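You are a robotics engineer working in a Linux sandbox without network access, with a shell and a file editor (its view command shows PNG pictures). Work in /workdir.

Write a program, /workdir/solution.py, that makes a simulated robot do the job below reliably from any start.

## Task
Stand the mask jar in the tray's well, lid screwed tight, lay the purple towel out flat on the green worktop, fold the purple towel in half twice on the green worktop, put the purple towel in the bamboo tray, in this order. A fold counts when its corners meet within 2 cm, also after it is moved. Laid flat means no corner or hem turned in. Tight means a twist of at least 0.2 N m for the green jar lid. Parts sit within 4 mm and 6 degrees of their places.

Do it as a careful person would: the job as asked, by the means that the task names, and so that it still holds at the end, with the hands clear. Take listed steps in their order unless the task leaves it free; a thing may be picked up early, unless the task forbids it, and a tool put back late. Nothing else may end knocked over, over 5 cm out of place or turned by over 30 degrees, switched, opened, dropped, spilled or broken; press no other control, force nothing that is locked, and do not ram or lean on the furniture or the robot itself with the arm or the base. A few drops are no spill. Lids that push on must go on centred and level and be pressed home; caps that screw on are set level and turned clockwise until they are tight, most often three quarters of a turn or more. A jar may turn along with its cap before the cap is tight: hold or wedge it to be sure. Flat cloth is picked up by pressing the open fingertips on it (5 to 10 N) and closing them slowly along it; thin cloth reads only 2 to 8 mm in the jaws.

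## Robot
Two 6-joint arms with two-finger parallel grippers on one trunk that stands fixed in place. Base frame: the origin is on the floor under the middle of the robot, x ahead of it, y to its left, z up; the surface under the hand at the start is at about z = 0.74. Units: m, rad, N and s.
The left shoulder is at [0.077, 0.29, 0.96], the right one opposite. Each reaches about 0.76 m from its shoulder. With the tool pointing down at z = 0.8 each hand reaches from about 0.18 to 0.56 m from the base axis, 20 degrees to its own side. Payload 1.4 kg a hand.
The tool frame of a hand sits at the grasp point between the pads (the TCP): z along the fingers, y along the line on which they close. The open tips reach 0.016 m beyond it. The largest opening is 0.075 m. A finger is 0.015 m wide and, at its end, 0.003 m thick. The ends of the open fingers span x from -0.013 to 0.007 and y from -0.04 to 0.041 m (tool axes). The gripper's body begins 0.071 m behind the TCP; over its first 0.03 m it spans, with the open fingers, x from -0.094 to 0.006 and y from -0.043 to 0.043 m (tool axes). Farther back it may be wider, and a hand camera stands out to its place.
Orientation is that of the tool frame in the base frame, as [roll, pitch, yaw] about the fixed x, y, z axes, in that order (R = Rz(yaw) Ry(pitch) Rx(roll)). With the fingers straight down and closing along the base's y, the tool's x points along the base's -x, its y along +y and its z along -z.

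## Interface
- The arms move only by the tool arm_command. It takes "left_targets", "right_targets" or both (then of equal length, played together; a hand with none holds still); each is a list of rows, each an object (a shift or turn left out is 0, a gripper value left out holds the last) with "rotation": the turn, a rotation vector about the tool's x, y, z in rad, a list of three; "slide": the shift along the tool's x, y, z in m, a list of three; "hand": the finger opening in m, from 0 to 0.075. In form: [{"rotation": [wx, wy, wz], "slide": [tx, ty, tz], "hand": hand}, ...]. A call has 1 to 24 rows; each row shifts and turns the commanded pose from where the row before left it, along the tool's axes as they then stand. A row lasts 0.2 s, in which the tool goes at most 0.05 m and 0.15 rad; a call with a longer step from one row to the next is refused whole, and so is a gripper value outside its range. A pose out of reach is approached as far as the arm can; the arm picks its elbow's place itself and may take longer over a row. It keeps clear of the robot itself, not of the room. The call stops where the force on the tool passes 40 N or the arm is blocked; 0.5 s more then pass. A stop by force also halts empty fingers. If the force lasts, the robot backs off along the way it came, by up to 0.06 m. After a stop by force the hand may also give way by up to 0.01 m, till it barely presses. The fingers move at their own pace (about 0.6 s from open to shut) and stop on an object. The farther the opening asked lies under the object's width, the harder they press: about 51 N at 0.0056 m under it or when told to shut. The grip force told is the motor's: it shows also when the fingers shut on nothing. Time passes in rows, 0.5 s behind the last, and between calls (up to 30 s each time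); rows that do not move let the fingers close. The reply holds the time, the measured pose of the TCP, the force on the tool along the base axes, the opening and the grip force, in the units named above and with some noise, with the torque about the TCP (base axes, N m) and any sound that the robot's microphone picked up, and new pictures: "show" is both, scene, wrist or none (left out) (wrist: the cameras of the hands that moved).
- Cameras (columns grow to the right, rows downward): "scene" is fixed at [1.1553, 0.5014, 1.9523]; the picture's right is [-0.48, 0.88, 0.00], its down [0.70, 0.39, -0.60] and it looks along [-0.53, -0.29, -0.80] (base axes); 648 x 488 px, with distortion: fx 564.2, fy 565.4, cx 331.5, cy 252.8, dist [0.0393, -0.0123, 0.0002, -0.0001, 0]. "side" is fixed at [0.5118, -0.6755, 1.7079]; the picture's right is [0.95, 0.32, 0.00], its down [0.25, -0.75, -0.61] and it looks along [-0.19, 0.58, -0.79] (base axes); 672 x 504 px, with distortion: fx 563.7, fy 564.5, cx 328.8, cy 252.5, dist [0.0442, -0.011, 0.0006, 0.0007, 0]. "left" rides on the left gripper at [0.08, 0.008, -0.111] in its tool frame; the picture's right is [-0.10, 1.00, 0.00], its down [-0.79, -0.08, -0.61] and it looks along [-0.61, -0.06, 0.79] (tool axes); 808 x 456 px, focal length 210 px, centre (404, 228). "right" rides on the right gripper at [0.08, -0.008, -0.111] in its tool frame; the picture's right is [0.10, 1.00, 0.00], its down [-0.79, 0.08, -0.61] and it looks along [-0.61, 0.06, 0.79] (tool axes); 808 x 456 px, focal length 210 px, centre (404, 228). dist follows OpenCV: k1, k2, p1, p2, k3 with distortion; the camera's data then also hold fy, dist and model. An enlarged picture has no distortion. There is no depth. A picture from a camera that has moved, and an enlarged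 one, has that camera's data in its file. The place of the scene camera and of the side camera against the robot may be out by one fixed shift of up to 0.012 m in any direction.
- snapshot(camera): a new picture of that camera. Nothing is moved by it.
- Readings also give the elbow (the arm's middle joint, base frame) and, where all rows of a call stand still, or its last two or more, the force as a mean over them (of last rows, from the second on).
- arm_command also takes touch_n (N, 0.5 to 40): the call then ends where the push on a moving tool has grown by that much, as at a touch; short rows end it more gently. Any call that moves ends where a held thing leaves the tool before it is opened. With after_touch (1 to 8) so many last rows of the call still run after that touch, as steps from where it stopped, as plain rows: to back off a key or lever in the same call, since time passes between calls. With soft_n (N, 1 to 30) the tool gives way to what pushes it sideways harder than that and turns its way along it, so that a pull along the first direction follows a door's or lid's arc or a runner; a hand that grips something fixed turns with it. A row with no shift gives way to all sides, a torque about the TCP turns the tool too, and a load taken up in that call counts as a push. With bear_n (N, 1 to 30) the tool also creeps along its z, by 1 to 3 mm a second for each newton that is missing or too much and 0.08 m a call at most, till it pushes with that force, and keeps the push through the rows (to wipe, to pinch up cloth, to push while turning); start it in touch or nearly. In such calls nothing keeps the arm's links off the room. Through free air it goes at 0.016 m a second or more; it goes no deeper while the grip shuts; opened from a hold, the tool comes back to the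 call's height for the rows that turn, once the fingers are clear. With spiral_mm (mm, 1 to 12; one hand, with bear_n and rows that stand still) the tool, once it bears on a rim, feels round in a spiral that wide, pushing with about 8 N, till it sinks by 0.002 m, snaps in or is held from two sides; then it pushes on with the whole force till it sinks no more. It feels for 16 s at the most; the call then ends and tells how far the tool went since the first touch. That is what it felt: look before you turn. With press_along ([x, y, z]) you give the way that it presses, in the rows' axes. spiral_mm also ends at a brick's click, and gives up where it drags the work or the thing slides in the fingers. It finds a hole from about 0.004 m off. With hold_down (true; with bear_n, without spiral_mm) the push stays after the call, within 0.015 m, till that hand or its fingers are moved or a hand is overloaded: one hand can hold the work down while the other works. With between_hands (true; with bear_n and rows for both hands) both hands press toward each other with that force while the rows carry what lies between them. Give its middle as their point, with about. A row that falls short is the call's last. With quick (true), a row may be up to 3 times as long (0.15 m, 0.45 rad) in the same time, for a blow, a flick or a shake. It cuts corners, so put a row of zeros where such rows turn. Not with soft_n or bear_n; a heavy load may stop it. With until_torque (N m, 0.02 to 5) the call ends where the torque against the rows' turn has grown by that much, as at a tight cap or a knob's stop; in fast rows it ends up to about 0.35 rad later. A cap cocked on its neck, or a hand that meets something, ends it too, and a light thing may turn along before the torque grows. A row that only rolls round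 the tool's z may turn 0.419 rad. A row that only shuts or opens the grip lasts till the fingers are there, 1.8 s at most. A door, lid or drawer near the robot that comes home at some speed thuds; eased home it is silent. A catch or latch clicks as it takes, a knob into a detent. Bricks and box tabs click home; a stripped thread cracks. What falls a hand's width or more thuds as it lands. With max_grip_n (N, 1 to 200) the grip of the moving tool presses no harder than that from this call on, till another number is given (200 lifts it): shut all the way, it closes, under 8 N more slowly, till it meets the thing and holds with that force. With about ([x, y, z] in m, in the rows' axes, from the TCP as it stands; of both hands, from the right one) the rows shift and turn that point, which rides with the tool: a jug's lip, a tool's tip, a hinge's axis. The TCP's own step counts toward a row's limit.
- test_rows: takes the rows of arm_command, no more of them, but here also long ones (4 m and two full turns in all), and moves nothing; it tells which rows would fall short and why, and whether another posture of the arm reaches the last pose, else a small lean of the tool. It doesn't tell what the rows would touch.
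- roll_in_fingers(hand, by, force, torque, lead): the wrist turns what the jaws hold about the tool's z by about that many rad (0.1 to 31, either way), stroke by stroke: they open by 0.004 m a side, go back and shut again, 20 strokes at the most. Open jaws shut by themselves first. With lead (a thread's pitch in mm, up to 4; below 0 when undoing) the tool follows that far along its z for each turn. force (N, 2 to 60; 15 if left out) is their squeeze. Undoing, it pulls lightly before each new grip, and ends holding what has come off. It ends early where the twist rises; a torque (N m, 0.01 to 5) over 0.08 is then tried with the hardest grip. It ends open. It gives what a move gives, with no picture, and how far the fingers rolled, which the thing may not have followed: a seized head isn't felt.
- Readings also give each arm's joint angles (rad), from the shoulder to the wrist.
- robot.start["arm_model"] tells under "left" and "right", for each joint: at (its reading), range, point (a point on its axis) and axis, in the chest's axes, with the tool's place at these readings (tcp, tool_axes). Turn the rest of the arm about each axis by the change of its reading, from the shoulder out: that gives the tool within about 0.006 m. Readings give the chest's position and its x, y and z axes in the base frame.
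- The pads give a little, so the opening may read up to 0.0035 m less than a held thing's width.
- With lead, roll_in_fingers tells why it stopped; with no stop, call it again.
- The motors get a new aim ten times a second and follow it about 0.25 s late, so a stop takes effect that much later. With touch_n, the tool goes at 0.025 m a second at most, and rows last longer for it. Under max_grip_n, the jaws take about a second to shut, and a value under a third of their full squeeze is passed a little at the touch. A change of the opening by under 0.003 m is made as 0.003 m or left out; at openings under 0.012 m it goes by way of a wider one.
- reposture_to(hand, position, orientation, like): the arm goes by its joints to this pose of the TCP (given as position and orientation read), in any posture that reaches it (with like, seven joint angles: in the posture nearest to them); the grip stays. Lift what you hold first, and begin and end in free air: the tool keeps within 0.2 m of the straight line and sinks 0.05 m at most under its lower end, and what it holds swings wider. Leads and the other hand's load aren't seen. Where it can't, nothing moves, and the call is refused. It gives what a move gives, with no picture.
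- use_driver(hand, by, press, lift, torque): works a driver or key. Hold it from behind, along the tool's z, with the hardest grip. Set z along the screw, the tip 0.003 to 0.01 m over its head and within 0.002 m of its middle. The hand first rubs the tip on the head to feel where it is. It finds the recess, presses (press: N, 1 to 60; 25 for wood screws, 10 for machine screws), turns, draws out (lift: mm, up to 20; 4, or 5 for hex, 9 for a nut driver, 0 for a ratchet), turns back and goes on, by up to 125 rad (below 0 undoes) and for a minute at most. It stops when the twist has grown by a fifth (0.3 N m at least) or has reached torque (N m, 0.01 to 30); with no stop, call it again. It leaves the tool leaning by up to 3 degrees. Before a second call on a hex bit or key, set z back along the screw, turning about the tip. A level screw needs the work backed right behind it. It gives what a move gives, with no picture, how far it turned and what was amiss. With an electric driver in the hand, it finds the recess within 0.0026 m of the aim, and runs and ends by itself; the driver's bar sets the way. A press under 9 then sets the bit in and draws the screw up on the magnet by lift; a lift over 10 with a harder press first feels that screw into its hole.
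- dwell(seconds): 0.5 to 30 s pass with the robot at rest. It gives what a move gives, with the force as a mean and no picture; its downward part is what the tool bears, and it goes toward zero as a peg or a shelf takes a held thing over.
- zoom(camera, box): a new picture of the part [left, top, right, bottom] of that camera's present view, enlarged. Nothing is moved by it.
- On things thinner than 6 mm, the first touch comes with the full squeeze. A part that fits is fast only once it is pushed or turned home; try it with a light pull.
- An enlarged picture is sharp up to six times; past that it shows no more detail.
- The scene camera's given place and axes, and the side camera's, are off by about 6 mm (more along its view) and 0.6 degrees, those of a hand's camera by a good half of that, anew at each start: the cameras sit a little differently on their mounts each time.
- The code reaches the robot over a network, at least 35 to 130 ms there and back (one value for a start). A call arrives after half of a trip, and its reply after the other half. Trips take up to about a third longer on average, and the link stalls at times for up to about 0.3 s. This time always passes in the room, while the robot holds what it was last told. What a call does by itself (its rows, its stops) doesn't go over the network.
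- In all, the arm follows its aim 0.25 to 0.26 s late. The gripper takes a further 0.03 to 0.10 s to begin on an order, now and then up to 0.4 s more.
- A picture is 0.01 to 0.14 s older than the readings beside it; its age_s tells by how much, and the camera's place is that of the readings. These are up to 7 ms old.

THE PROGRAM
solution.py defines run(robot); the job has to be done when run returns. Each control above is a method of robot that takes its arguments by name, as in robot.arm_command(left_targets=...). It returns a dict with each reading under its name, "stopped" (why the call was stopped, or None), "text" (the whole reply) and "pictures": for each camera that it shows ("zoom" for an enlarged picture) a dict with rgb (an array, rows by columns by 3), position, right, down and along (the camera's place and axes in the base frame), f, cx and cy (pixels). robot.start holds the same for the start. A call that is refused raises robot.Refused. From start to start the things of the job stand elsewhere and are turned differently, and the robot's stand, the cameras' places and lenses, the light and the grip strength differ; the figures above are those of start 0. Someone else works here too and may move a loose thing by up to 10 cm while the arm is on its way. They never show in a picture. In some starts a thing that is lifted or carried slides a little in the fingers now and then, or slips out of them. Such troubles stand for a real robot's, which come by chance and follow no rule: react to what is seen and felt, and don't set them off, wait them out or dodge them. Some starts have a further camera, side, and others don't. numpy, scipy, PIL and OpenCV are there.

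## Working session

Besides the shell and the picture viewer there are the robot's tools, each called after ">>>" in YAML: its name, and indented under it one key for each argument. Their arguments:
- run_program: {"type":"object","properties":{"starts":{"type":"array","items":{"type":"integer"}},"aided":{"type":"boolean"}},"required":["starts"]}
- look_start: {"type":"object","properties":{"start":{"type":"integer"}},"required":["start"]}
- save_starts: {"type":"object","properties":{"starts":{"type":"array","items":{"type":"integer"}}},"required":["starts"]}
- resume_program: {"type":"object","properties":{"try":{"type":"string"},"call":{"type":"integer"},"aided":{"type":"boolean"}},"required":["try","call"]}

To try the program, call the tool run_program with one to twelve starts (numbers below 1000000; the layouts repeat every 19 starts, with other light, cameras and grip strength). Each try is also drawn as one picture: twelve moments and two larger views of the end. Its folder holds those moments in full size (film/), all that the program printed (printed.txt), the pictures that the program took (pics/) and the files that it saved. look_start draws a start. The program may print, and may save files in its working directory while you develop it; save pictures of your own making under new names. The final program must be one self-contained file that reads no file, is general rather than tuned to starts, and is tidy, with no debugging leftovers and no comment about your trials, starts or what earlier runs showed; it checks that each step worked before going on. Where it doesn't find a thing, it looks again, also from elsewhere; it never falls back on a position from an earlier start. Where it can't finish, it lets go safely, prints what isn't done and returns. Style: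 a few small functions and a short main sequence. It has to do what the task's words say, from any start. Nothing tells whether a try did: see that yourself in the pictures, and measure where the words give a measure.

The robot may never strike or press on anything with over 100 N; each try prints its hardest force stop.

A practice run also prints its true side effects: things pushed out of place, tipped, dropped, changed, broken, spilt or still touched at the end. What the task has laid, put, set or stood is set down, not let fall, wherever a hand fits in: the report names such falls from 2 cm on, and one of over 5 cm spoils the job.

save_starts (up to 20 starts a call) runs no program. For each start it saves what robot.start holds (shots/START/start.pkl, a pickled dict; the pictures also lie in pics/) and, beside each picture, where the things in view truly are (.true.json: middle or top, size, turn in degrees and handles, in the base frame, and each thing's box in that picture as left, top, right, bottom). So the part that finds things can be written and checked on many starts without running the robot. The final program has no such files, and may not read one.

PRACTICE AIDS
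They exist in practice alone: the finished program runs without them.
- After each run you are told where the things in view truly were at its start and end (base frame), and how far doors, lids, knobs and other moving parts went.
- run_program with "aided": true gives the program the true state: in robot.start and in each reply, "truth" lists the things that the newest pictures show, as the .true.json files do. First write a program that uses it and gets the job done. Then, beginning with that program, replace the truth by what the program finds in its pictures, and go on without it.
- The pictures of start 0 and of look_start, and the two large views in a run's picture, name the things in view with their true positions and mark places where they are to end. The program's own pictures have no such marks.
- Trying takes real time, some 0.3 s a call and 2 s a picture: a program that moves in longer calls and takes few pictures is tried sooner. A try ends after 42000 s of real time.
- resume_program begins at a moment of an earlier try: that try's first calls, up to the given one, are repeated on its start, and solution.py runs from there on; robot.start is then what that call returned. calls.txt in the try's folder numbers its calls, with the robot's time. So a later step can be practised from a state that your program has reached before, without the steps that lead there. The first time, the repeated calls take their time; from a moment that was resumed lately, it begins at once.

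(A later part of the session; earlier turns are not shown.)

>>> run_program:
  starts: [83,84,85,86,87,88]
  aided: true

```text
start 83: the program ran to its end; ended at 137 s after 83 calls; force stops 0; side effects: none; picture: runs/092_start83/film.png
truly, at the start (base frame, m): mask jar middle [0.315, 0.23, 0.764], turned 95.0 degrees; green jar lid middle [0.519, 0.296, 0.747], turned -33.0 degrees; purple towel middle [0.552, 0.049, 0.764], its own corners [[0.462, 0.003, 0.743], [0.617, -0.064, 0.743], [0.69, 0.079, 0.754], [0.458, 0.025, 0.762]], 26% lying open; green worktop top [0.535, -0.012, 0.74], turned -90.0 degrees; tray top [0.401, -0.348, 0.745], turned -90.0 degrees; compact lid middle [0.405, 0.57, 0.814], turned to -0.0 degrees (shut 0.0, open 115.0); blush compact middle [0.405, 0.57, 0.805], turned -90.0 degrees; tester wipe middle [0.504, 0.517, 0.804], its own corners [[0.473, 0.55, 0.803], [0.475, 0.49, 0.803], [0.535, 0.484, 0.803], [0.533, 0.544, 0.803]], 100% lying open; stray mascara middle [0.495, 0.63, 0.86], turned 0.0 degrees; tester brush middle [0.438, 0.687, 0.808], turned 86.0 degrees; bamboo tray middle [0.437, -0.348, 0.753], turned -90.0 degrees; tester brush middle [0.438, 0.727, 0.808], turned 86.0 degrees; glass cloth middle [0.638, 0.588, 0.803], its own corners [[0.559, 0.66, 0.804], [0.567, 0.512, 0.803], [0.714, 0.517, 0.803], [0.706, 0.665, 0.803]], 100% lying open
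truly, at the end (base frame, m): mask jar middle [0.636, 0.182, 0.767], turned 66.0 degrees; green jar lid middle [0.616, 0.191, 0.768], turned 65.0 degrees; purple towel middle [0.552, 0.049, 0.764], its own corners [[0.462, 0.003, 0.743], [0.617, -0.064, 0.743], [0.69, 0.079, 0.754], [0.458, 0.025, 0.762]], 26% lying open; green worktop top [0.535, -0.012, 0.74], turned -90.0 degrees; tray top [0.401, -0.348, 0.745], turned -90.0 degrees; bamboo tray middle [0.437, -0.348, 0.753], turned -90.0 degrees; pink scent flask middle [0.375, -0.633, 0.774], turned -85.0 degrees; tester wipe middle [0.504, 0.517, 0.804], its own corners [[0.473, 0.55, 0.803], [0.475, 0.49, 0.803], [0.535, 0.484, 0.803], [0.533, 0.544, 0.803]], 100% lying open; purple scent flask middle [0.391, -0.703, 0.774], turned -87.0 degrees; atomiser pump middle [0.525, -0.653, 0.782], turned -90.0 degrees; blush compact middle [0.405, 0.57, 0.805], turned -90.0 degrees; compact lid middle [0.405, 0.57, 0.814], turned to -0.0 degrees (shut 0.0, open 115.0); glass cloth middle [0.638, 0.588, 0.803], its own corners [[0.559, 0.66, 0.804], [0.567, 0.512, 0.803], [0.714, 0.517, 0.803], [0.706, 0.665, 0.803]], 100% lying open; atomiser pump middle [0.525, -0.703, 0.782], turned -90.0 degrees; teal scent flask middle [0.383, -0.772, 0.774], turned -97.0 degrees; pump holder middle [0.525, -0.703, 0.769], turned -90.0 degrees
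truly, parts that move: compact lid turns from 0 (shut) to 115 (open) degrees: -0 at the start, -0 to -0 on the way, -0 at the end

start 84: the program ran to its end; ended at 154 s after 87 calls; force stops 0; side effects: none; picture: runs/092_start84/film.png
truly, at the start (base frame, m): mask jar middle [0.354, 0.429, 0.764], turned 153.0 degrees; green jar lid middle [0.437, 0.304, 0.747], turned 157.0 degrees; purple towel middle [0.411, 0.114, 0.766], its own corners [[0.325, 0.094, 0.743], [0.444, -0.008, 0.743], [0.517, 0.142, 0.748], [0.324, 0.095, 0.792]], 24% lying open; green worktop top [0.485, 0.038, 0.74], turned -90.0 degrees; tray top [0.351, -0.298, 0.745], turned -90.0 degrees; compact lid middle [0.355, 0.62, 0.814], turned to -0.0 degrees (shut 0.0, open 115.0); blush compact middle [0.355, 0.62, 0.805], turned -90.0 degrees; tester wipe middle [0.454, 0.567, 0.804], its own corners [[0.423, 0.6, 0.803], [0.425, 0.54, 0.803], [0.485, 0.534, 0.803], [0.483, 0.594, 0.803]], 100% lying open; stray mascara middle [0.445, 0.68, 0.86], turned 0.0 degrees; tester brush middle [0.388, 0.737, 0.808], turned 86.0 degrees; bamboo tray middle [0.387, -0.298, 0.753], turned -90.0 degrees; tester brush middle [0.388, 0.777, 0.808], turned 86.0 degrees; glass cloth middle [0.588, 0.638, 0.803], its own corners [[0.509, 0.71, 0.804], [0.517, 0.562, 0.803], [0.664, 0.567, 0.803], [0.656, 0.715, 0.803]], 100% lying open
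truly, at the end (base frame, m): mask jar middle [0.372, 0.285, 0.767], turned 100.0 degrees; green jar lid middle [0.35, 0.281, 0.768], turned -80.0 degrees; purple towel middle [0.411, 0.114, 0.766], its own corners [[0.325, 0.094, 0.743], [0.444, -0.008, 0.743], [0.517, 0.142, 0.748], [0.324, 0.095, 0.792]], 24% lying open; green worktop top [0.485, 0.038, 0.74], turned -90.0 degrees; tray top [0.351, -0.298, 0.745], turned -90.0 degrees; pink scent flask middle [0.325, -0.583, 0.774], turned -85.0 degrees; bamboo tray middle [0.387, -0.298, 0.753], turned -90.0 degrees; tester wipe middle [0.454, 0.567, 0.804], its own corners [[0.423, 0.6, 0.803], [0.425, 0.54, 0.803], [0.485, 0.534, 0.803], [0.483, 0.594, 0.803]], 100% lying open; purple scent flask middle [0.341, -0.653, 0.774], turned -87.0 degrees; atomiser pump middle [0.475, -0.603, 0.782], turned -90.0 degrees; compact lid middle [0.355, 0.62, 0.814], turned to -0.0 degrees (shut 0.0, open 115.0); blush compact middle [0.355, 0.62, 0.805], turned -90.0 degrees; atomiser pump middle [0.475, -0.653, 0.782], turned -90.0 degrees; pump holder middle [0.475, -0.653, 0.769], turned -90.0 degrees; teal scent flask middle [0.333, -0.722, 0.774], turned -97.0 degrees; atomiser pump middle [0.475, -0.703, 0.782], turned -90.0 degrees
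truly, parts that move: compact lid turns from 0 (shut) to 115 (open) degrees: -0 at the start, -0 to -0 on the way, -0 at the end
Trying again: a hand was stopped on its way

start 85: the program ran to its end; ended at 136 s after 72 calls; force stops 0; side effects: none; picture: runs/092_start85/film.png
truly, at the start (base frame, m): mask jar middle [0.371, 0.307, 0.764], turned 146.0 degrees; green jar lid middle [0.294, 0.088, 0.747], turned -149.0 degrees; purple towel middle [0.428, 0.023, 0.763], its own corners [[0.337, -0.041, 0.743], [0.503, -0.078, 0.743], [0.504, 0.11, 0.756], [0.35, -0.041, 0.781]], 26% lying open; green worktop top [0.485, -0.062, 0.74], turned -90.0 degrees; tray top [0.351, -0.397, 0.745], turned -90.0 degrees; bamboo tray middle [0.387, -0.397, 0.753], turned -90.0 degrees
truly, at the end (base frame, m): mask jar middle [0.558, -0.018, 0.767], turned 39.0 degrees; green jar lid middle [0.544, -0.001, 0.768], turned -136.0 degrees; purple towel middle [0.428, 0.024, 0.763], its own corners [[0.337, -0.041, 0.743], [0.503, -0.078, 0.743], [0.504, 0.11, 0.756], [0.35, -0.041, 0.781]], 26% lying open; green worktop top [0.485, -0.062, 0.74], turned -90.0 degrees; tray top [0.351, -0.397, 0.745], turned -90.0 degrees; bamboo tray middle [0.387, -0.397, 0.753], turned -90.0 degrees; pink scent flask middle [0.325, -0.683, 0.774], turned -85.0 degrees; atomiser pump middle [0.475, -0.703, 0.782], turned -90.0 degrees; polish shaker cord middle [0.884, -0.082, 0.952]; polish shaker plug middle [0.842, -0.09, 1.04], turned 90.0 degrees; purple scent flask middle [0.341, -0.753, 0.774], turned -87.0 degrees; atomiser pump middle [0.475, -0.753, 0.782], turned -90.0 degrees; pump holder middle [0.475, -0.753, 0.769], turned -90.0 degrees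; tester wipe middle [0.454, 0.467, 0.804], its own corners [[0.423, 0.5, 0.803], [0.425, 0.44, 0.803], [0.485, 0.434, 0.803], [0.483, 0.494, 0.803]], 100% lying open
truly, parts that move: compact lid turns from 0 (shut) to 115 (open) degrees: -0 at the start, -0 to -0 on the way, -0 at the end

start 86: the program ran to its end; ended at 133 s after 70 calls; force stops 0; side effects: none; picture: runs/092_start86/film.png
truly, at the start (base frame, m): mask jar middle [0.444, 0.243, 0.764], turned 123.0 degrees; green jar lid middle [0.353, 0.292, 0.747], turned 148.0 degrees; purple towel middle [0.441, 0.039, 0.766], its own corners [[0.352, 0.016, 0.743], [0.477, -0.083, 0.743], [0.558, 0.067, 0.755], [0.346, 0.032, 0.777]], 25% lying open; green worktop top [0.535, -0.012, 0.74], turned -90.0 degrees; tray top [0.401, -0.348, 0.745], turned -90.0 degrees; compact lid middle [0.405, 0.57, 0.814], turned to -0.0 degrees (shut 0.0, open 115.0); blush compact middle [0.405, 0.57, 0.805], turned -90.0 degrees; tester wipe middle [0.504, 0.517, 0.804], its own corners [[0.473, 0.55, 0.803], [0.475, 0.49, 0.803], [0.535, 0.484, 0.803], [0.533, 0.544, 0.803]], 100% lying open; stray mascara middle [0.495, 0.63, 0.86], turned 0.0 degrees; tester brush middle [0.438, 0.687, 0.808], turned 86.0 degrees; bamboo tray middle [0.437, -0.348, 0.753], turned -90.0 degrees; tester brush middle [0.438, 0.727, 0.808], turned 86.0 degrees; glass cloth middle [0.638, 0.588, 0.803], its own corners [[0.559, 0.66, 0.804], [0.567, 0.512, 0.803], [0.714, 0.517, 0.803], [0.706, 0.665, 0.803]], 100% lying open
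truly, at the end (base frame, m): mask jar middle [0.539, -0.066, 0.767], turned 23.0 degrees; green jar lid middle [0.531, -0.046, 0.768], turned -158.0 degrees; purple towel middle [0.441, 0.039, 0.765], its own corners [[0.352, 0.016, 0.743], [0.477, -0.083, 0.743], [0.564, 0.065, 0.754], [0.346, 0.032, 0.777]], 25% lying open; green worktop top [0.535, -0.012, 0.74], turned -90.0 degrees; tray top [0.401, -0.348, 0.745], turned -90.0 degrees; bamboo tray middle [0.437, -0.348, 0.753], turned -90.0 degrees; pink scent flask middle [0.375, -0.633, 0.774], turned -85.0 degrees; purple scent flask middle [0.391, -0.703, 0.774], turned -87.0 degrees; atomiser pump middle [0.525, -0.653, 0.782], turned -90.0 degrees; atomiser pump middle [0.525, -0.703, 0.782], turned -90.0 degrees; teal scent flask middle [0.383, -0.772, 0.774], turned -97.0 degrees; polish shaker cord middle [0.934, -0.032, 0.952]; polish shaker plug middle [0.892, -0.04, 1.04], turned 90.0 degrees; pump holder middle [0.525, -0.703, 0.769], turned -90.0 degrees
truly, parts that move: compact lid turns from 0 (shut) to 115 (open) degrees: -0 at the start, -0 to -0 on the way, -0 at the end

start 87: the program ran to its end; ended at 212 s after 125 calls; force stops 0; side effects: fa lid is still touched; picture: runs/092_start87/film.png
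truly, at the start (base frame, m): mask jar middle [0.498, 0.17, 0.764], turned 72.0 degrees; green jar lid middle [0.252, 0.165, 0.747], turned -137.0 degrees; purple towel middle [0.394, 0.081, 0.764], its own corners [[0.312, 0.024, 0.743], [0.472, -0.017, 0.743], [0.531, 0.095, 0.743], [0.301, 0.04, 0.759]], 26% lying open; green worktop top [0.435, -0.062, 0.74], turned -90.0 degrees; tray top [0.301, -0.397, 0.745], turned -90.0 degrees; compact lid middle [0.305, 0.52, 0.814], turned to -0.0 degrees (shut 0.0, open 115.0); blush compact middle [0.305, 0.52, 0.805], turned -90.0 degrees; stray mascara middle [0.395, 0.58, 0.86], turned 0.0 degrees; tester wipe middle [0.404, 0.467, 0.804], its own corners [[0.373, 0.5, 0.803], [0.375, 0.44, 0.803], [0.435, 0.434, 0.803], [0.433, 0.494, 0.803]], 100% lying open; tester brush middle [0.338, 0.637, 0.808], turned 86.0 degrees; tester brush middle [0.338, 0.677, 0.808], turned 86.0 degrees; bamboo tray middle [0.337, -0.397, 0.753], turned -90.0 degrees; glass cloth middle [0.538, 0.538, 0.803], its own corners [[0.459, 0.61, 0.804], [0.467, 0.462, 0.803], [0.614, 0.467, 0.803], [0.606, 0.615, 0.803]], 100% lying open
truly, at the end (base frame, m): mask jar middle [0.355, 0.279, 0.784], turned -30.0 degrees; green jar lid middle [0.356, 0.279, 0.806], turned -54.0 degrees; purple towel middle [0.394, 0.081, 0.763], its own corners [[0.312, 0.023, 0.743], [0.472, -0.017, 0.743], [0.533, 0.094, 0.743], [0.297, 0.039, 0.753]], 26% lying open; green worktop top [0.435, -0.062, 0.74], turned -90.0 degrees; tray top [0.301, -0.397, 0.745], turned -90.0 degrees; tester wipe middle [0.404, 0.467, 0.804], its own corners [[0.373, 0.5, 0.803], [0.375, 0.44, 0.803], [0.435, 0.434, 0.803], [0.433, 0.494, 0.803]], 100% lying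 open; compact lid middle [0.305, 0.52, 0.814], turned to -0.0 degrees (shut 0.0, open 115.0); blush compact middle [0.305, 0.52, 0.805], turned -90.0 degrees; bamboo tray middle [0.337, -0.397, 0.753], turned -90.0 degrees; stray mascara middle [0.395, 0.58, 0.86], turned 0.0 degrees; glass cloth middle [0.538, 0.538, 0.803], its own corners [[0.459, 0.61, 0.804], [0.467, 0.462, 0.803], [0.614, 0.467, 0.803], [0.606, 0.615, 0.803]], 100% lying open; pink scent flask middle [0.275, -0.683, 0.774], turned -85.0 degrees; tester brush middle [0.338, 0.637, 0.808], turned 86.0 degrees; atomiser pump middle [0.425, -0.703, 0.782], turned -90.0 degrees; tester brush middle [0.338, 0.677, 0.808], turned 86.0 degrees; purple scent flask middle [0.291, -0.753, 0.774], turned -87.0 degrees
truly, parts that move: compact lid turns from 0 (shut) to 115 (open) degrees: -0 at the start, -0 to -0 on the way, -0 at the end

start 88: the program ran to its end; ended at 87 s after 140 calls; force stops 0; side effects: none; picture: runs/092_start88/film.png
truly, at the start (base frame, m): mask jar middle [0.484, 0.354, 0.764], turned 58.0 degrees; green jar lid middle [0.19, 0.397, 0.747], turned -4.0 degrees; purple towel middle [0.372, 0.141, 0.764], its own corners [[0.296, 0.06, 0.743], [0.467, 0.053, 0.743], [0.499, 0.21, 0.747], [0.288, 0.091, 0.762]], 26% lying open; green worktop top [0.435, 0.038, 0.74], turned -90.0 degrees; tray top [0.301, -0.298, 0.745], turned -90.0 degrees; bamboo tray middle [0.337, -0.298, 0.753], turned -90.0 degrees; tester wipe middle [0.404, 0.567, 0.804], its own corners [[0.373, 0.6, 0.803], [0.375, 0.54, 0.803], [0.435, 0.534, 0.803], [0.433, 0.594, 0.803]], 100% lying open; compact lid middle [0.305, 0.62, 0.814], turned to -0.0 degrees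 (shut 0.0, open 115.0); blush compact middle [0.305, 0.62, 0.805], turned -90.0 degrees; stray mascara middle [0.395, 0.68, 0.86], turned 0.0 degrees
truly, at the end (base frame, m): mask jar middle [0.458, 0.364, 0.764], turned 59.0 degrees; green jar lid middle [0.19, 0.397, 0.747], turned -4.0 degrees; purple towel middle [0.372, 0.141, 0.764], its own corners [[0.296, 0.06, 0.743], [0.467, 0.053, 0.743], [0.499, 0.21, 0.747], [0.288, 0.091, 0.762]], 26% lying open; green worktop top [0.435, 0.038, 0.74], turned -90.0 degrees; tray top [0.301, -0.298, 0.745], turned -90.0 degrees; tester wipe middle [0.404, 0.567, 0.804], its own corners [[0.373, 0.6, 0.803], [0.375, 0.54, 0.803], [0.435, 0.534, 0.803], [0.433, 0.594, 0.803]], 100% lying open; compact lid middle [0.305, 0.62, 0.814], turned to -0.0 degrees (shut 0.0, open 115.0); bamboo tray middle [0.337, -0.298, 0.753], turned -90.0 degrees; blush compact middle [0.305, 0.62, 0.805], turned -90.0 degrees; pink scent flask middle [0.275, -0.583, 0.774], turned -85.0 degrees; atomiser pump middle [0.425, -0.603, 0.782], turned -90.0 degrees; stray mascara middle [0.395, 0.68, 0.86], turned 0.0 degrees; purple scent flask middle [0.291, -0.653, 0.774], turned -87.0 degrees; atomiser pump middle [0.425, -0.653, 0.782], turned -90.0 degrees; pump holder middle [0.425, -0.653, 0.769], turned -90.0 degrees; tester brush middle [0.338, 0.737, 0.808], turned 86.0 degrees
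truly, parts that move: compact lid turns from 0 (shut) to 115 (open) degrees: -0 at the start, -0 to -0 on the way, -0 at the end
Trying again: the left hand can't reach [0.3 0.4 0.8]
Trying again: the left hand can't reach [0.3 0.4 0.8]
Trying again: the left hand can't reach [0.3 0.4 0.8]
Trying again: the left hand can't reach [0.3 0.4 0.8]
```

```bash
cd /workdir; ls runs | tail -12; for d in runs/092_start*; do echo == $d; tail -n 14 $d/dev.txt | cut -c1-220; done
```

```text
090_start78
090_start79
090_start80
090_start81
090_start82
091_start57
092_start83
092_start84
092_start85
092_start86
092_start87
092_start88
== runs/092_start83
56 tray 0.34800002 0.192
59 tray 0.34800002 0.192
59 step [317. 232.] TRUE [322.1 233.5  24. ] 0
63 pick the closed jar 0 -0.26
66 measure [m5] the closed jar [321.  231.7   0. ] 0.21 0.94
69 at l [320 232 53] [0.0 0.0 -0.26] Fz 1.6 gap 75.1 [319.1 232.3  53. ]
DROP [550. 200.]
76 tray 0.34800002 0.192
76 step [518. 196.] TRUE [546.3 199.6  27. ] 89
76 pick the closed jar 0 1.13
79 measure [m6] the closed jar [529.2 188.7   0. ] -0.03588 0.75
82 at l [530 186 55] [0.0 -0.0 1.13] Fz 0.2 gap 75.1 [528.4 186.9  53. ]
FAILED the fingers missed the closed jar
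wall 146.6307532787323 137.0
== runs/092_start84
DROP [380. 280.]
68 tray 0.34399998 0.192
68 step None TRUE [379.6 280.2  27. ] 89
71 measure [m6] the fallen jar [376.9 279.1   0. ] 0.11 [-1.  -0.1  0. ] 0.027
73 right 0.10 0.72 -0.72 [370. 280.]
73 pick the fallen jar 0.72 0.10
  ! 74 arm_command ["left hand out of reach, approached as far as the arm can: row 8 (row 8: the arm would meet the robot's body; short by 0.01 m and 0.0 rad)"]
74 FAILED a hand was stopped on its way
84 tray 0.34399992 0.19199999
84 step [353. 274.] TRUE [379.6 280.2  27. ] 89
84 pick the closed jar 0 -0.08887
87 measure [m7] the closed jar [340.5 276.5   0. ] 0.003471 0.46
FAILED the closed jar isn't where it was seen
wall 174.4457597732544 153.8
== runs/092_start85
47 turned 6.00 l [353 310 50] [-0.0 0.0 -1.31] Fz 12.3 gap 54.5
53 tray 0.34599996 0.19
56 tray 0.34600002 0.192
56 step [353. 310.] TRUE [355.5 309.6  24. ] 0
56 pick the closed jar 0 0.03412
59 measure [m5] the closed jar [354.  308.7   0. ] 0.22 0.95
62 at l [352 309 53] [-0.0 0.0 0.03] Fz 0.0 gap 74.9 [352.  308.7  53. ]
DROP [550. -20.]
69 tray 0.34599996 0.19
69 step [524.   1.] TRUE [542.  -22.2  27. ] 89
69 pick the closed jar 0.48 -0.57
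72 measure [m6] the closed jar [515.2   3.5   0. ] 0.0136 0.52
FAILED the closed jar isn't where it was seen
wall 153.6008903980255 136.0
== runs/092_start86
45 turned 6.00 l [449 242 48] [0.0 -0.0 -1.48] Fz 16.1 gap 54.2
51 tray 0.34799987 0.19199997
54 tray 0.34799996 0.192
54 step [446. 235.] TRUE [451.  242.3  24. ] 0
54 pick the closed jar 0 -0.17
57 measure [m5] the closed jar [450.2 240.    0. ] 0.20 0.95
60 at l [448 241 52] [-0.0 0.0 -0.17] Fz 0.2 gap 74.9 [448.3 240.3  53. ]
DROP [550. -70.]
67 tray 0.34799996 0.192
67 step [533. -35.] TRUE [548.9 -63.1  27. ] 89
67 pick the closed jar 0.48 -0.77
70 measure [m6] the closed jar [526.5 -38.8   0. ] 0.01049 0.56
FAILED the closed jar isn't where it was seen
wall 154.11520743370056 133.3
== runs/092_start87
89 tray 0.3561351 0.19248192
89 step None TRUE [428.8 245.1  27. ] 89
92 measure [m8] the fallen jar [425.9 243.7   0. ] 0.11 [-1.   0.1  0. ] 0.027
92 right 6.18 0.84 -0.72 [370. 270.]
92 pick the fallen jar 0.84 6.18
95 measure [m9] the fallen jar [426.9 244.2   0. ] 0.16 0.97
98 at l [419 244 33] [0.83 -0.08 -0.1] Fz 0.2 gap 75.0 [418.2 245.1  32.2]
117 tray 0.3578296 0.19258724
117 step [371. 271.] TRUE [370.3 272.   24. ] 0
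117 pick the closed jar 0 -0.09304
120 measure [m10] the closed jar [369.5 271.    0. ] 0.18 0.94
123 at l [368 272 52] [0.0 -0.0 -0.1] Fz -0.7 gap 75.0 [367.5 271.2  53. ]
FAILED the left hand can't reach [0.3 0.3 0.8]
wall 254.17907524108887 211.6
== runs/092_start88
15 measure [m1] the jar [475.2 348.5   0. ] 0.26 0.81
18 at l [472 347 33] [-0.0 0.0 0.13] Fz 0.2 gap 75.0 [473.3 348.2  32. ]
23 hold [m2] the jar [452.5 359.   20.3] 0.13 -0.004071 [-3.6  0.  32.7]
25 down -0.0006524
31 tray 0.36399993 0.194
56 FAILED the left hand can't reach [0.3 0.4 0.8]
59 tray 0.36399993 0.19399999
84 FAILED the left hand can't reach [0.3 0.4 0.8]
87 tray 0.362 0.194
112 FAILED the left hand can't reach [0.3 0.4 0.8]
115 tray 0.36399993 0.19399999
140 FAILED the left hand can't reach [0.3 0.4 0.8]
FAILED it did not work in all tries
wall 103.52554202079773 85.7
```

```bash
cd /workdir/dev; wc -l parts/*.py harness.py; cat exp67.py; cat parts/a_motion.py
```

```text
   298 parts/a_motion.py
   347 parts/b_vision.py
   150 parts/c_things.py
   414 parts/d_jar.py
   303 parts/e_towel.py
   188 parts/f_fold.py
     4 parts/z_trace.py
   289 harness.py
  1993 total
def run(robot):
    t=time.time();b=begin(robot);rng=np.random.default_rng(int(abs(b.left.errors[0])*1e7))
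    def lid_on(b):
        look_round(b);j=spot_open_jar(b)
        if j is None: return True
        closing_step(b,j)
    def upright(b):
        look_round(b);j=b.jar=spot(b,is_lid,.047,.62);T=b.robot.truth['mask jar'];trace('step',j,'TRUE',true_of(b,'mask jar')-TOP*UP,T['tilt'])
        if j is not None: return True
        l=spot(b,is_lid,.03,.08)
        if l is None: raise RuntimeError('lost')
        stand_up(b,l)
    try:
        persist(b,lid_on,put_back,5)
        for k in range(4):
            persist(b,upright,put_back,5)
            a=b.left if b.jar[1]>-.05 else b.right
            g=Shape(b,b.views).points.mean(0) if k==2 else free_spot(b,lambda p,q=rng.uniform([.3,-.1],[.6,.3]):norm(p-q))
            h=pick(b,a,SHUT_JAR,b.jar,(b.jar,0));yaw=outward(a,g)+rng.uniform(-.7,.7)
            b.travel({a:(at(g,.11 if k==2 else .06),facing(yaw,h.pitch+1.))},rest=2);b.grip([a],OPEN);a.load=None;say('DROP',g*1e3)
        persist(b,upright,put_back,5)
        persist(b,jar_step,put_back,9);say('JAR DONE')
    except Failed as e: say('FAILED',e)
    except Exception:
        import traceback;say(traceback.format_exc())
    say('wall',time.time()-t,b.reply['t'])
"""Close the mask jar and stand it in the tray's well; spread the towel, fold it twice and lay it in the tray."""
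from contextlib import suppress
from functools import cached_property

import cv2
import numpy as np
from scipy import ndimage
from scipy.optimize import least_squares
from scipy.spatial.transform import Rotation

TOP = 0.74                      # height of the worktop
BAR = 0.15                      # how far forward the robot's own frame reaches
TIP = 0.016                     # how far the fingertips reach beyond the TCP
OPEN = 0.075
JOINTS = [0, 1, 3, 4, 5, 6]     # the readings that belong to real joints
STRAIGHTEST = 0.55              # the least elbow reading that is used
UP = np.array([0.0, 0.0, 1.0])
CORNERS = np.array([[-1, -1], [1, -1], [1, 1], [-1, 1]])        # near right, far right, far left, near left
CAMERA = np.array([0.08, 0.0, -0.111])      # in the tool's axes, like the corners of the gripper's body and of the camera
HAND = np.array([[x, side * y, z] for x, y, z in ((-0.096, 0.05, -0.07), (-0.096, 0.05, -0.11), (0.1, 0.03, -0.098), (0.1, 0.03, -0.13))
                 for side in (-1, 1)])


class Failed(Exception):
    """A step could not be done."""


# ---------------------------------------------------------------- geometry

def turn(vector):
    return cv2.Rodrigues(np.asarray(vector, float))[0]


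def turn_between(first, second):
    return Rotation.from_matrix(second @ first.T).as_rotvec()


def facing(yaw=0.0, pitch=0.0, roll=0.0):
    """Fingers down, the camera looking toward yaw; pitch swings the fingertips that way."""
    return turn([0, 0, yaw]) @ turn([0, -pitch, 0]) @ turn([roll, 0, 0]) @ np.diag([-1.0, 1.0, -1.0])


def at(point, height):
    """The place that lies by height over the worktop at a point of it."""
    return np.array([point[0], point[1], TOP + height])


def norm(vector):
    return np.linalg.norm(vector, axis=-1)


def unit(vector):
    return vector / np.maximum(norm(vector), 1e-9)[..., None]


def heading(vector):
    return np.arctan2(vector[1], vector[0])


def toward(angle):
    return np.array([np.cos(angle), np.sin(angle)])


def wrap(angle):
    return (angle + np.pi) % (2 * np.pi) - np.pi


def shifted(pose, shift):
    return pose[0] + shift, pose[1]


def backed_off(pose, by):
    return shifted(pose, -by * pose[1][:, 2])


def raised(pose, height):
    return shifted(pose, max(0, TOP + height - pose[0][2]) * UP)


def in_front(pose):
    """The pose, moved out to where the hand can turn clear of the robot's frame."""
    return shifted(pose, [max(0, BAR + 0.12 - pose[0][0]), 0, 0])


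def square_up(matrix):
    u, _, v = np.linalg.svd(matrix)
    return u @ v


# ---------------------------------------------------------------- arms

class Arm:
    """One arm's kinematics, with the errors of its readings: joint zeros, base place and tilt, camera mount."""

    def __init__(self, side, start):
        model = start["arm_model"][side]
        chest = np.array(start["chest position"])
        self.side, self.sign = side, 1 if side == "left" else -1
        self.zero = np.array(model["at"])[JOINTS]
        self.limits = np.array(model["range"])[JOINTS]
        self.points = np.array(model["point"])[JOINTS] + chest
        self.axes = unit(np.array(model["axis"])[JOINTS])
        self.tool = np.array(model["tcp"]) + chest, square_up(np.array(model["tool_axes"]).T)
        self.errors = np.zeros(17)
        self.read(start)
        self.aim, self.lost, self.load = self.measured, False, None

    def read(self, reply):
        self.reply = reply
        self.joints = np.array(reply[self.side + "_joint angles"])[JOINTS]
        self.measured = (np.array(reply[self.side + "_position"]),
                         Rotation.from_euler("xyz", reply[self.side + "_orientation"]).as_matrix())
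        self.gap = reply[self.side + "_finger_gap"]

    def chain(self, joints):
        axes, shift, points, ways = np.eye(3), np.zeros(3), [], []
        for point, axis, angle in zip(self.points, self.axes, joints - self.zero):
            points.append(axes @ point + shift)
            ways.append(axes @ axis)
            step = turn(axis * angle)
            shift, axes = shift + axes @ (point - step @ point), axes @ step
        return axes @ self.tool[0] + shift, axes @ self.tool[1], np.array(points), np.array(ways)

    def corrected(self, joints, place, axes, errors, mount=False):
        """Where a frame that rides on the hand truly is, given where it was read."""
        read, true = self.chain(joints), self.chain(joints + errors[:6])
        place, axes = read[1].T @ (place - read[0]), read[1].T @ axes
        if mount:
            place, axes = place + errors[11:14], turn(errors[14:17]) @ axes
        tilt = turn([*errors[9:11], 0])
        place = true[0] + true[1] @ place - self.points[0]
        return self.points[0] + errors[6:9] + tilt @ place, tilt @ true[1] @ axes

    @property
    def pose(self):
        return self.corrected(self.joints, *self.measured, self.errors)

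    def solve(self, place, axes):
        """The joint readings at which the tool truly has this pose, or None where it is out of reach."""
        tilt = turn([*self.errors[9:11], 0])
        place, axes = self.points[0] + tilt.T @ (place - self.points[0] - self.errors[6:9]), tilt.T @ axes
        wrist = place - 0.044 * axes[:, 0] - 0.186 * axes[:, 2] - self.points[0]
        swing = heading(wrist)
        x, y, z = (turn([0, 0, -swing]) @ axes).T
        joints = np.array([-self.sign * swing, 0.5, 1.5, 1.0 - np.arctan2(z[0], -z[2]),
                           np.pi / 2 - self.sign * np.arcsin(z[1]), self.sign * np.arctan2(-x[1], y[1])])
        for _ in range(30):
            now, now_axes, points, ways = self.chain(joints)
            miss = np.r_[place - now, turn_between(now_axes, axes)]
            if norm(miss) < 1e-5:
                joints = joints - self.errors[:6]
                inside = (joints > self.limits[:, 0] + 0.04) & (joints < self.limits[:, 1] - 0.04)
                return joints if inside.all() and joints[2] > STRAIGHTEST else None
            slope = np.c_[np.cross(ways, now - points), ways].T
            step = np.linalg.solve(slope.T @ slope + 1e-6 * np.eye(6), slope.T @ miss)
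            joints = joints + step * min(1.0, 0.4 / abs(step).max())
        return None

    def reaches(self, *poses):
        return all(self.solve(*pose) is not None for pose in poses)

    def lean(self, place, axes):
        """The axes with the fingertips swung outward no more than it takes to reach the place."""
        across = np.cross(unit((place - self.points[0]) * [1, 1, 0]), UP)
        for angle in np.arange(0, 1.5, 0.04):
            if self.reaches((place, turn(angle * across) @ axes)):
                return turn(angle * across) @ axes
        raise Failed(f"the {self.side} hand can't reach {np.round(place, 2)}")

    def command(self, pose):
        """What the arm has to be told for the tool to take a true pose."""
        return self.chain(self.solve(pose[0], self.lean(*pose)))[:2]

    @property
    def aimed(self):
        return self.corrected(self.joints, *self.aim, self.errors)

    def give(self, place, force):
        """How far below a surface the soft arm has to be aimed to press on it with this force."""
        return force * norm(np.array(place[:2]) - self.points[1, :2]) ** 2 / 60


def blend(first, second, share):
    return first[0] + share * (second[0] - first[0]), turn(share * turn_between(first[1], second[1])) @ first[1]


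def fill_in(paths, step, swing):
    """The arms' paths with poses put between, so that they keep pace and go by no more than step and swing at a time."""
    poses = {arm: [path[0]] for arm, path in paths.items()}
    for goals in zip(*paths.values()):
        legs = {arm: (poses[arm][-1], goal) for arm, goal in zip(paths, goals)}
        count = max(max(norm(goal[0] - last[0]) / step, norm(turn_between(last[1], goal[1])) / swing) for last, goal in legs.values())
        count = int(np.ceil(count - 0.01))
        for arm, leg in legs.items():
            poses[arm] += [blend(*leg, (i + 1) / count) for i in range(count)]
    return poses


def rows_through(poses):
    return [{"slide": ((goal[0] - place) @ axes).tolist(), "rotation": (turn_between(axes, goal[1]) @ axes).tolist()}
            for (place, axes), goal in zip(poses, poses[1:])]


class Body:
    """The robot, moved in true poses, and what it knows of the job."""

    def __init__(self, robot):
        self.robot, self.reply = robot, robot.start
        self.left, self.right = self.arms = Arm("left", robot.start), Arm("right", robot.start)
        self.worktop, self.tray, self.views = None, None, []
        self.tight = False          # whether the lid has been screwed tight
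        self.shares = []            # how much of the towel lay open at each step of spreading it
        self.folds = 0
        self.closed = np.pi         # the way that the folded towel's closed long side looks

    def other(self, arm):
        return self.right if arm is self.left else self.left

    def take(self, reply):
        self.reply = reply
        for arm in self.arms:
            arm.read(reply)
        return reply

    def send(self, rows, **options):
        """Plays rows for one or both arms; gives why they were cut short, or None."""
        for first in range(0, max(map(len, rows.values())), 24):
            targets = {arm.side + "_targets": part[first:first + 24] for arm, part in rows.items()}
            try:
                reply = self.take(self.robot.arm_command(**targets, **options))
                stopped = reply["stopped"] or "approached as far as" in reply["text"]
            except self.robot.Refused as refusal:
                stopped = str(refusal)
            if stopped:
                for arm in self.arms:
                    arm.aim, arm.lost = arm.measured, True
                return stopped
        return None

    def move(self, paths, step=0.035, hand=None, rest=1, **options):
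        """Takes the arms through their poses together. hand: an opening, or those at the start and the end."""
        paths = fill_in({arm: [arm.aimed, *path] for arm, path in paths.items()}, step, step / 0.27)
        paths = fill_in({arm: [arm.aim, *map(arm.command, path[1:])] for arm, path in paths.items()}, 0.049, 0.147)
        rows = {arm: rows_through(path) for arm, path in paths.items()}
        for arm, part in rows.items():
            arm.aim = paths[arm][-1]
            if hand is not None:
                for row, opening in zip(part, np.linspace(*np.broadcast_to(hand, 2), len(part) + 1)[1:]):
                    row["hand"] = float(opening)
        return self.send({arm: part + [{}] * rest for arm, part in rows.items()}, **options)

    def go(self, arm, *poses, **options):
        return self.move({arm: poses}, **options)

    def grip(self, arms, opening, force=200):
        return self.send({arm: [{"hand": opening}] for arm in arms}, max_grip_n=force)

    def settle(self, arm, *poses):
        """Goes through the poses, each time making up for how far the soft arm stayed off the one before."""
        for place, axes in poses:
            aimed, now = arm.aimed, arm.pose
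            if self.go(arm, (place + aimed[0] - now[0], aimed[1] @ now[1].T @ axes), step=0.02, rest=2):
                raise Failed(f"the {arm.side} hand met something")

    def travel(self, goals, height=0.14, **options):
        """Takes the hands up to a height, across, and down to their goals."""
        for arm in goals:
            if arm.lost:
                self.go(arm, raised(arm.aimed, height))
                self.renew_aim(arm)
        ways = {arm: [raised(arm.aimed, 0.07), in_front(raised(arm.aimed, height)), in_front(raised(goal, height)),
                      raised(goal, 0.07), goal] for arm, goal in goals.items()}
        if self.move(ways, **options):
            raise Failed("a hand was stopped on its way")

    def renew_aim(self, arm):
        """After a stop the commanded pose isn't known exactly: this sets it anew."""
        angles = Rotation.from_matrix(arm.aim[1]).as_euler("xyz")
        try:
            self.take(self.robot.reposture_to(hand=arm.side, position=arm.aim[0].tolist(), orientation=angles.tolist(),
                                              like=self.reply[arm.side + "_joint angles"]))
            arm.lost = False
        except self.robot.Refused:
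            arm.aim = arm.measured

    def fits(self, arm, *poses):
        """Whether the arm reaches the poses with its hand clear of the furniture, the tray and the robot itself."""
        corners = np.concatenate([place + HAND @ axes.T - TOP * UP for place, axes in poses])
        x, y, height = corners.T
        beyond = np.maximum(y - self.worktop.left, self.worktop.right - y)
        needed = np.select([x > self.worktop.far - 0.01, beyond > 0.12, beyond > 0, norm(corners[:, :2] - self.tray.well) < 0.065,
                            self.tray.outside(corners[:, :2]) < 0.02], [np.inf, 0.2, 0.09, 0.07, 0.038], 0.012)
        if (height < needed).any() or not arm.reaches(*poses):
            return False
        if x.min() > BAR + 0.03 and min(norm(pose[0] - self.other(arm).pose[0]) for pose in poses) > 0.25:
            return True
        rows = rows_through([arm.aim, *map(arm.command, [in_front(poses[0]), *poses])])
        return "short" not in self.robot.test_rows(**{arm.side + "_targets": rows})["text"]
```

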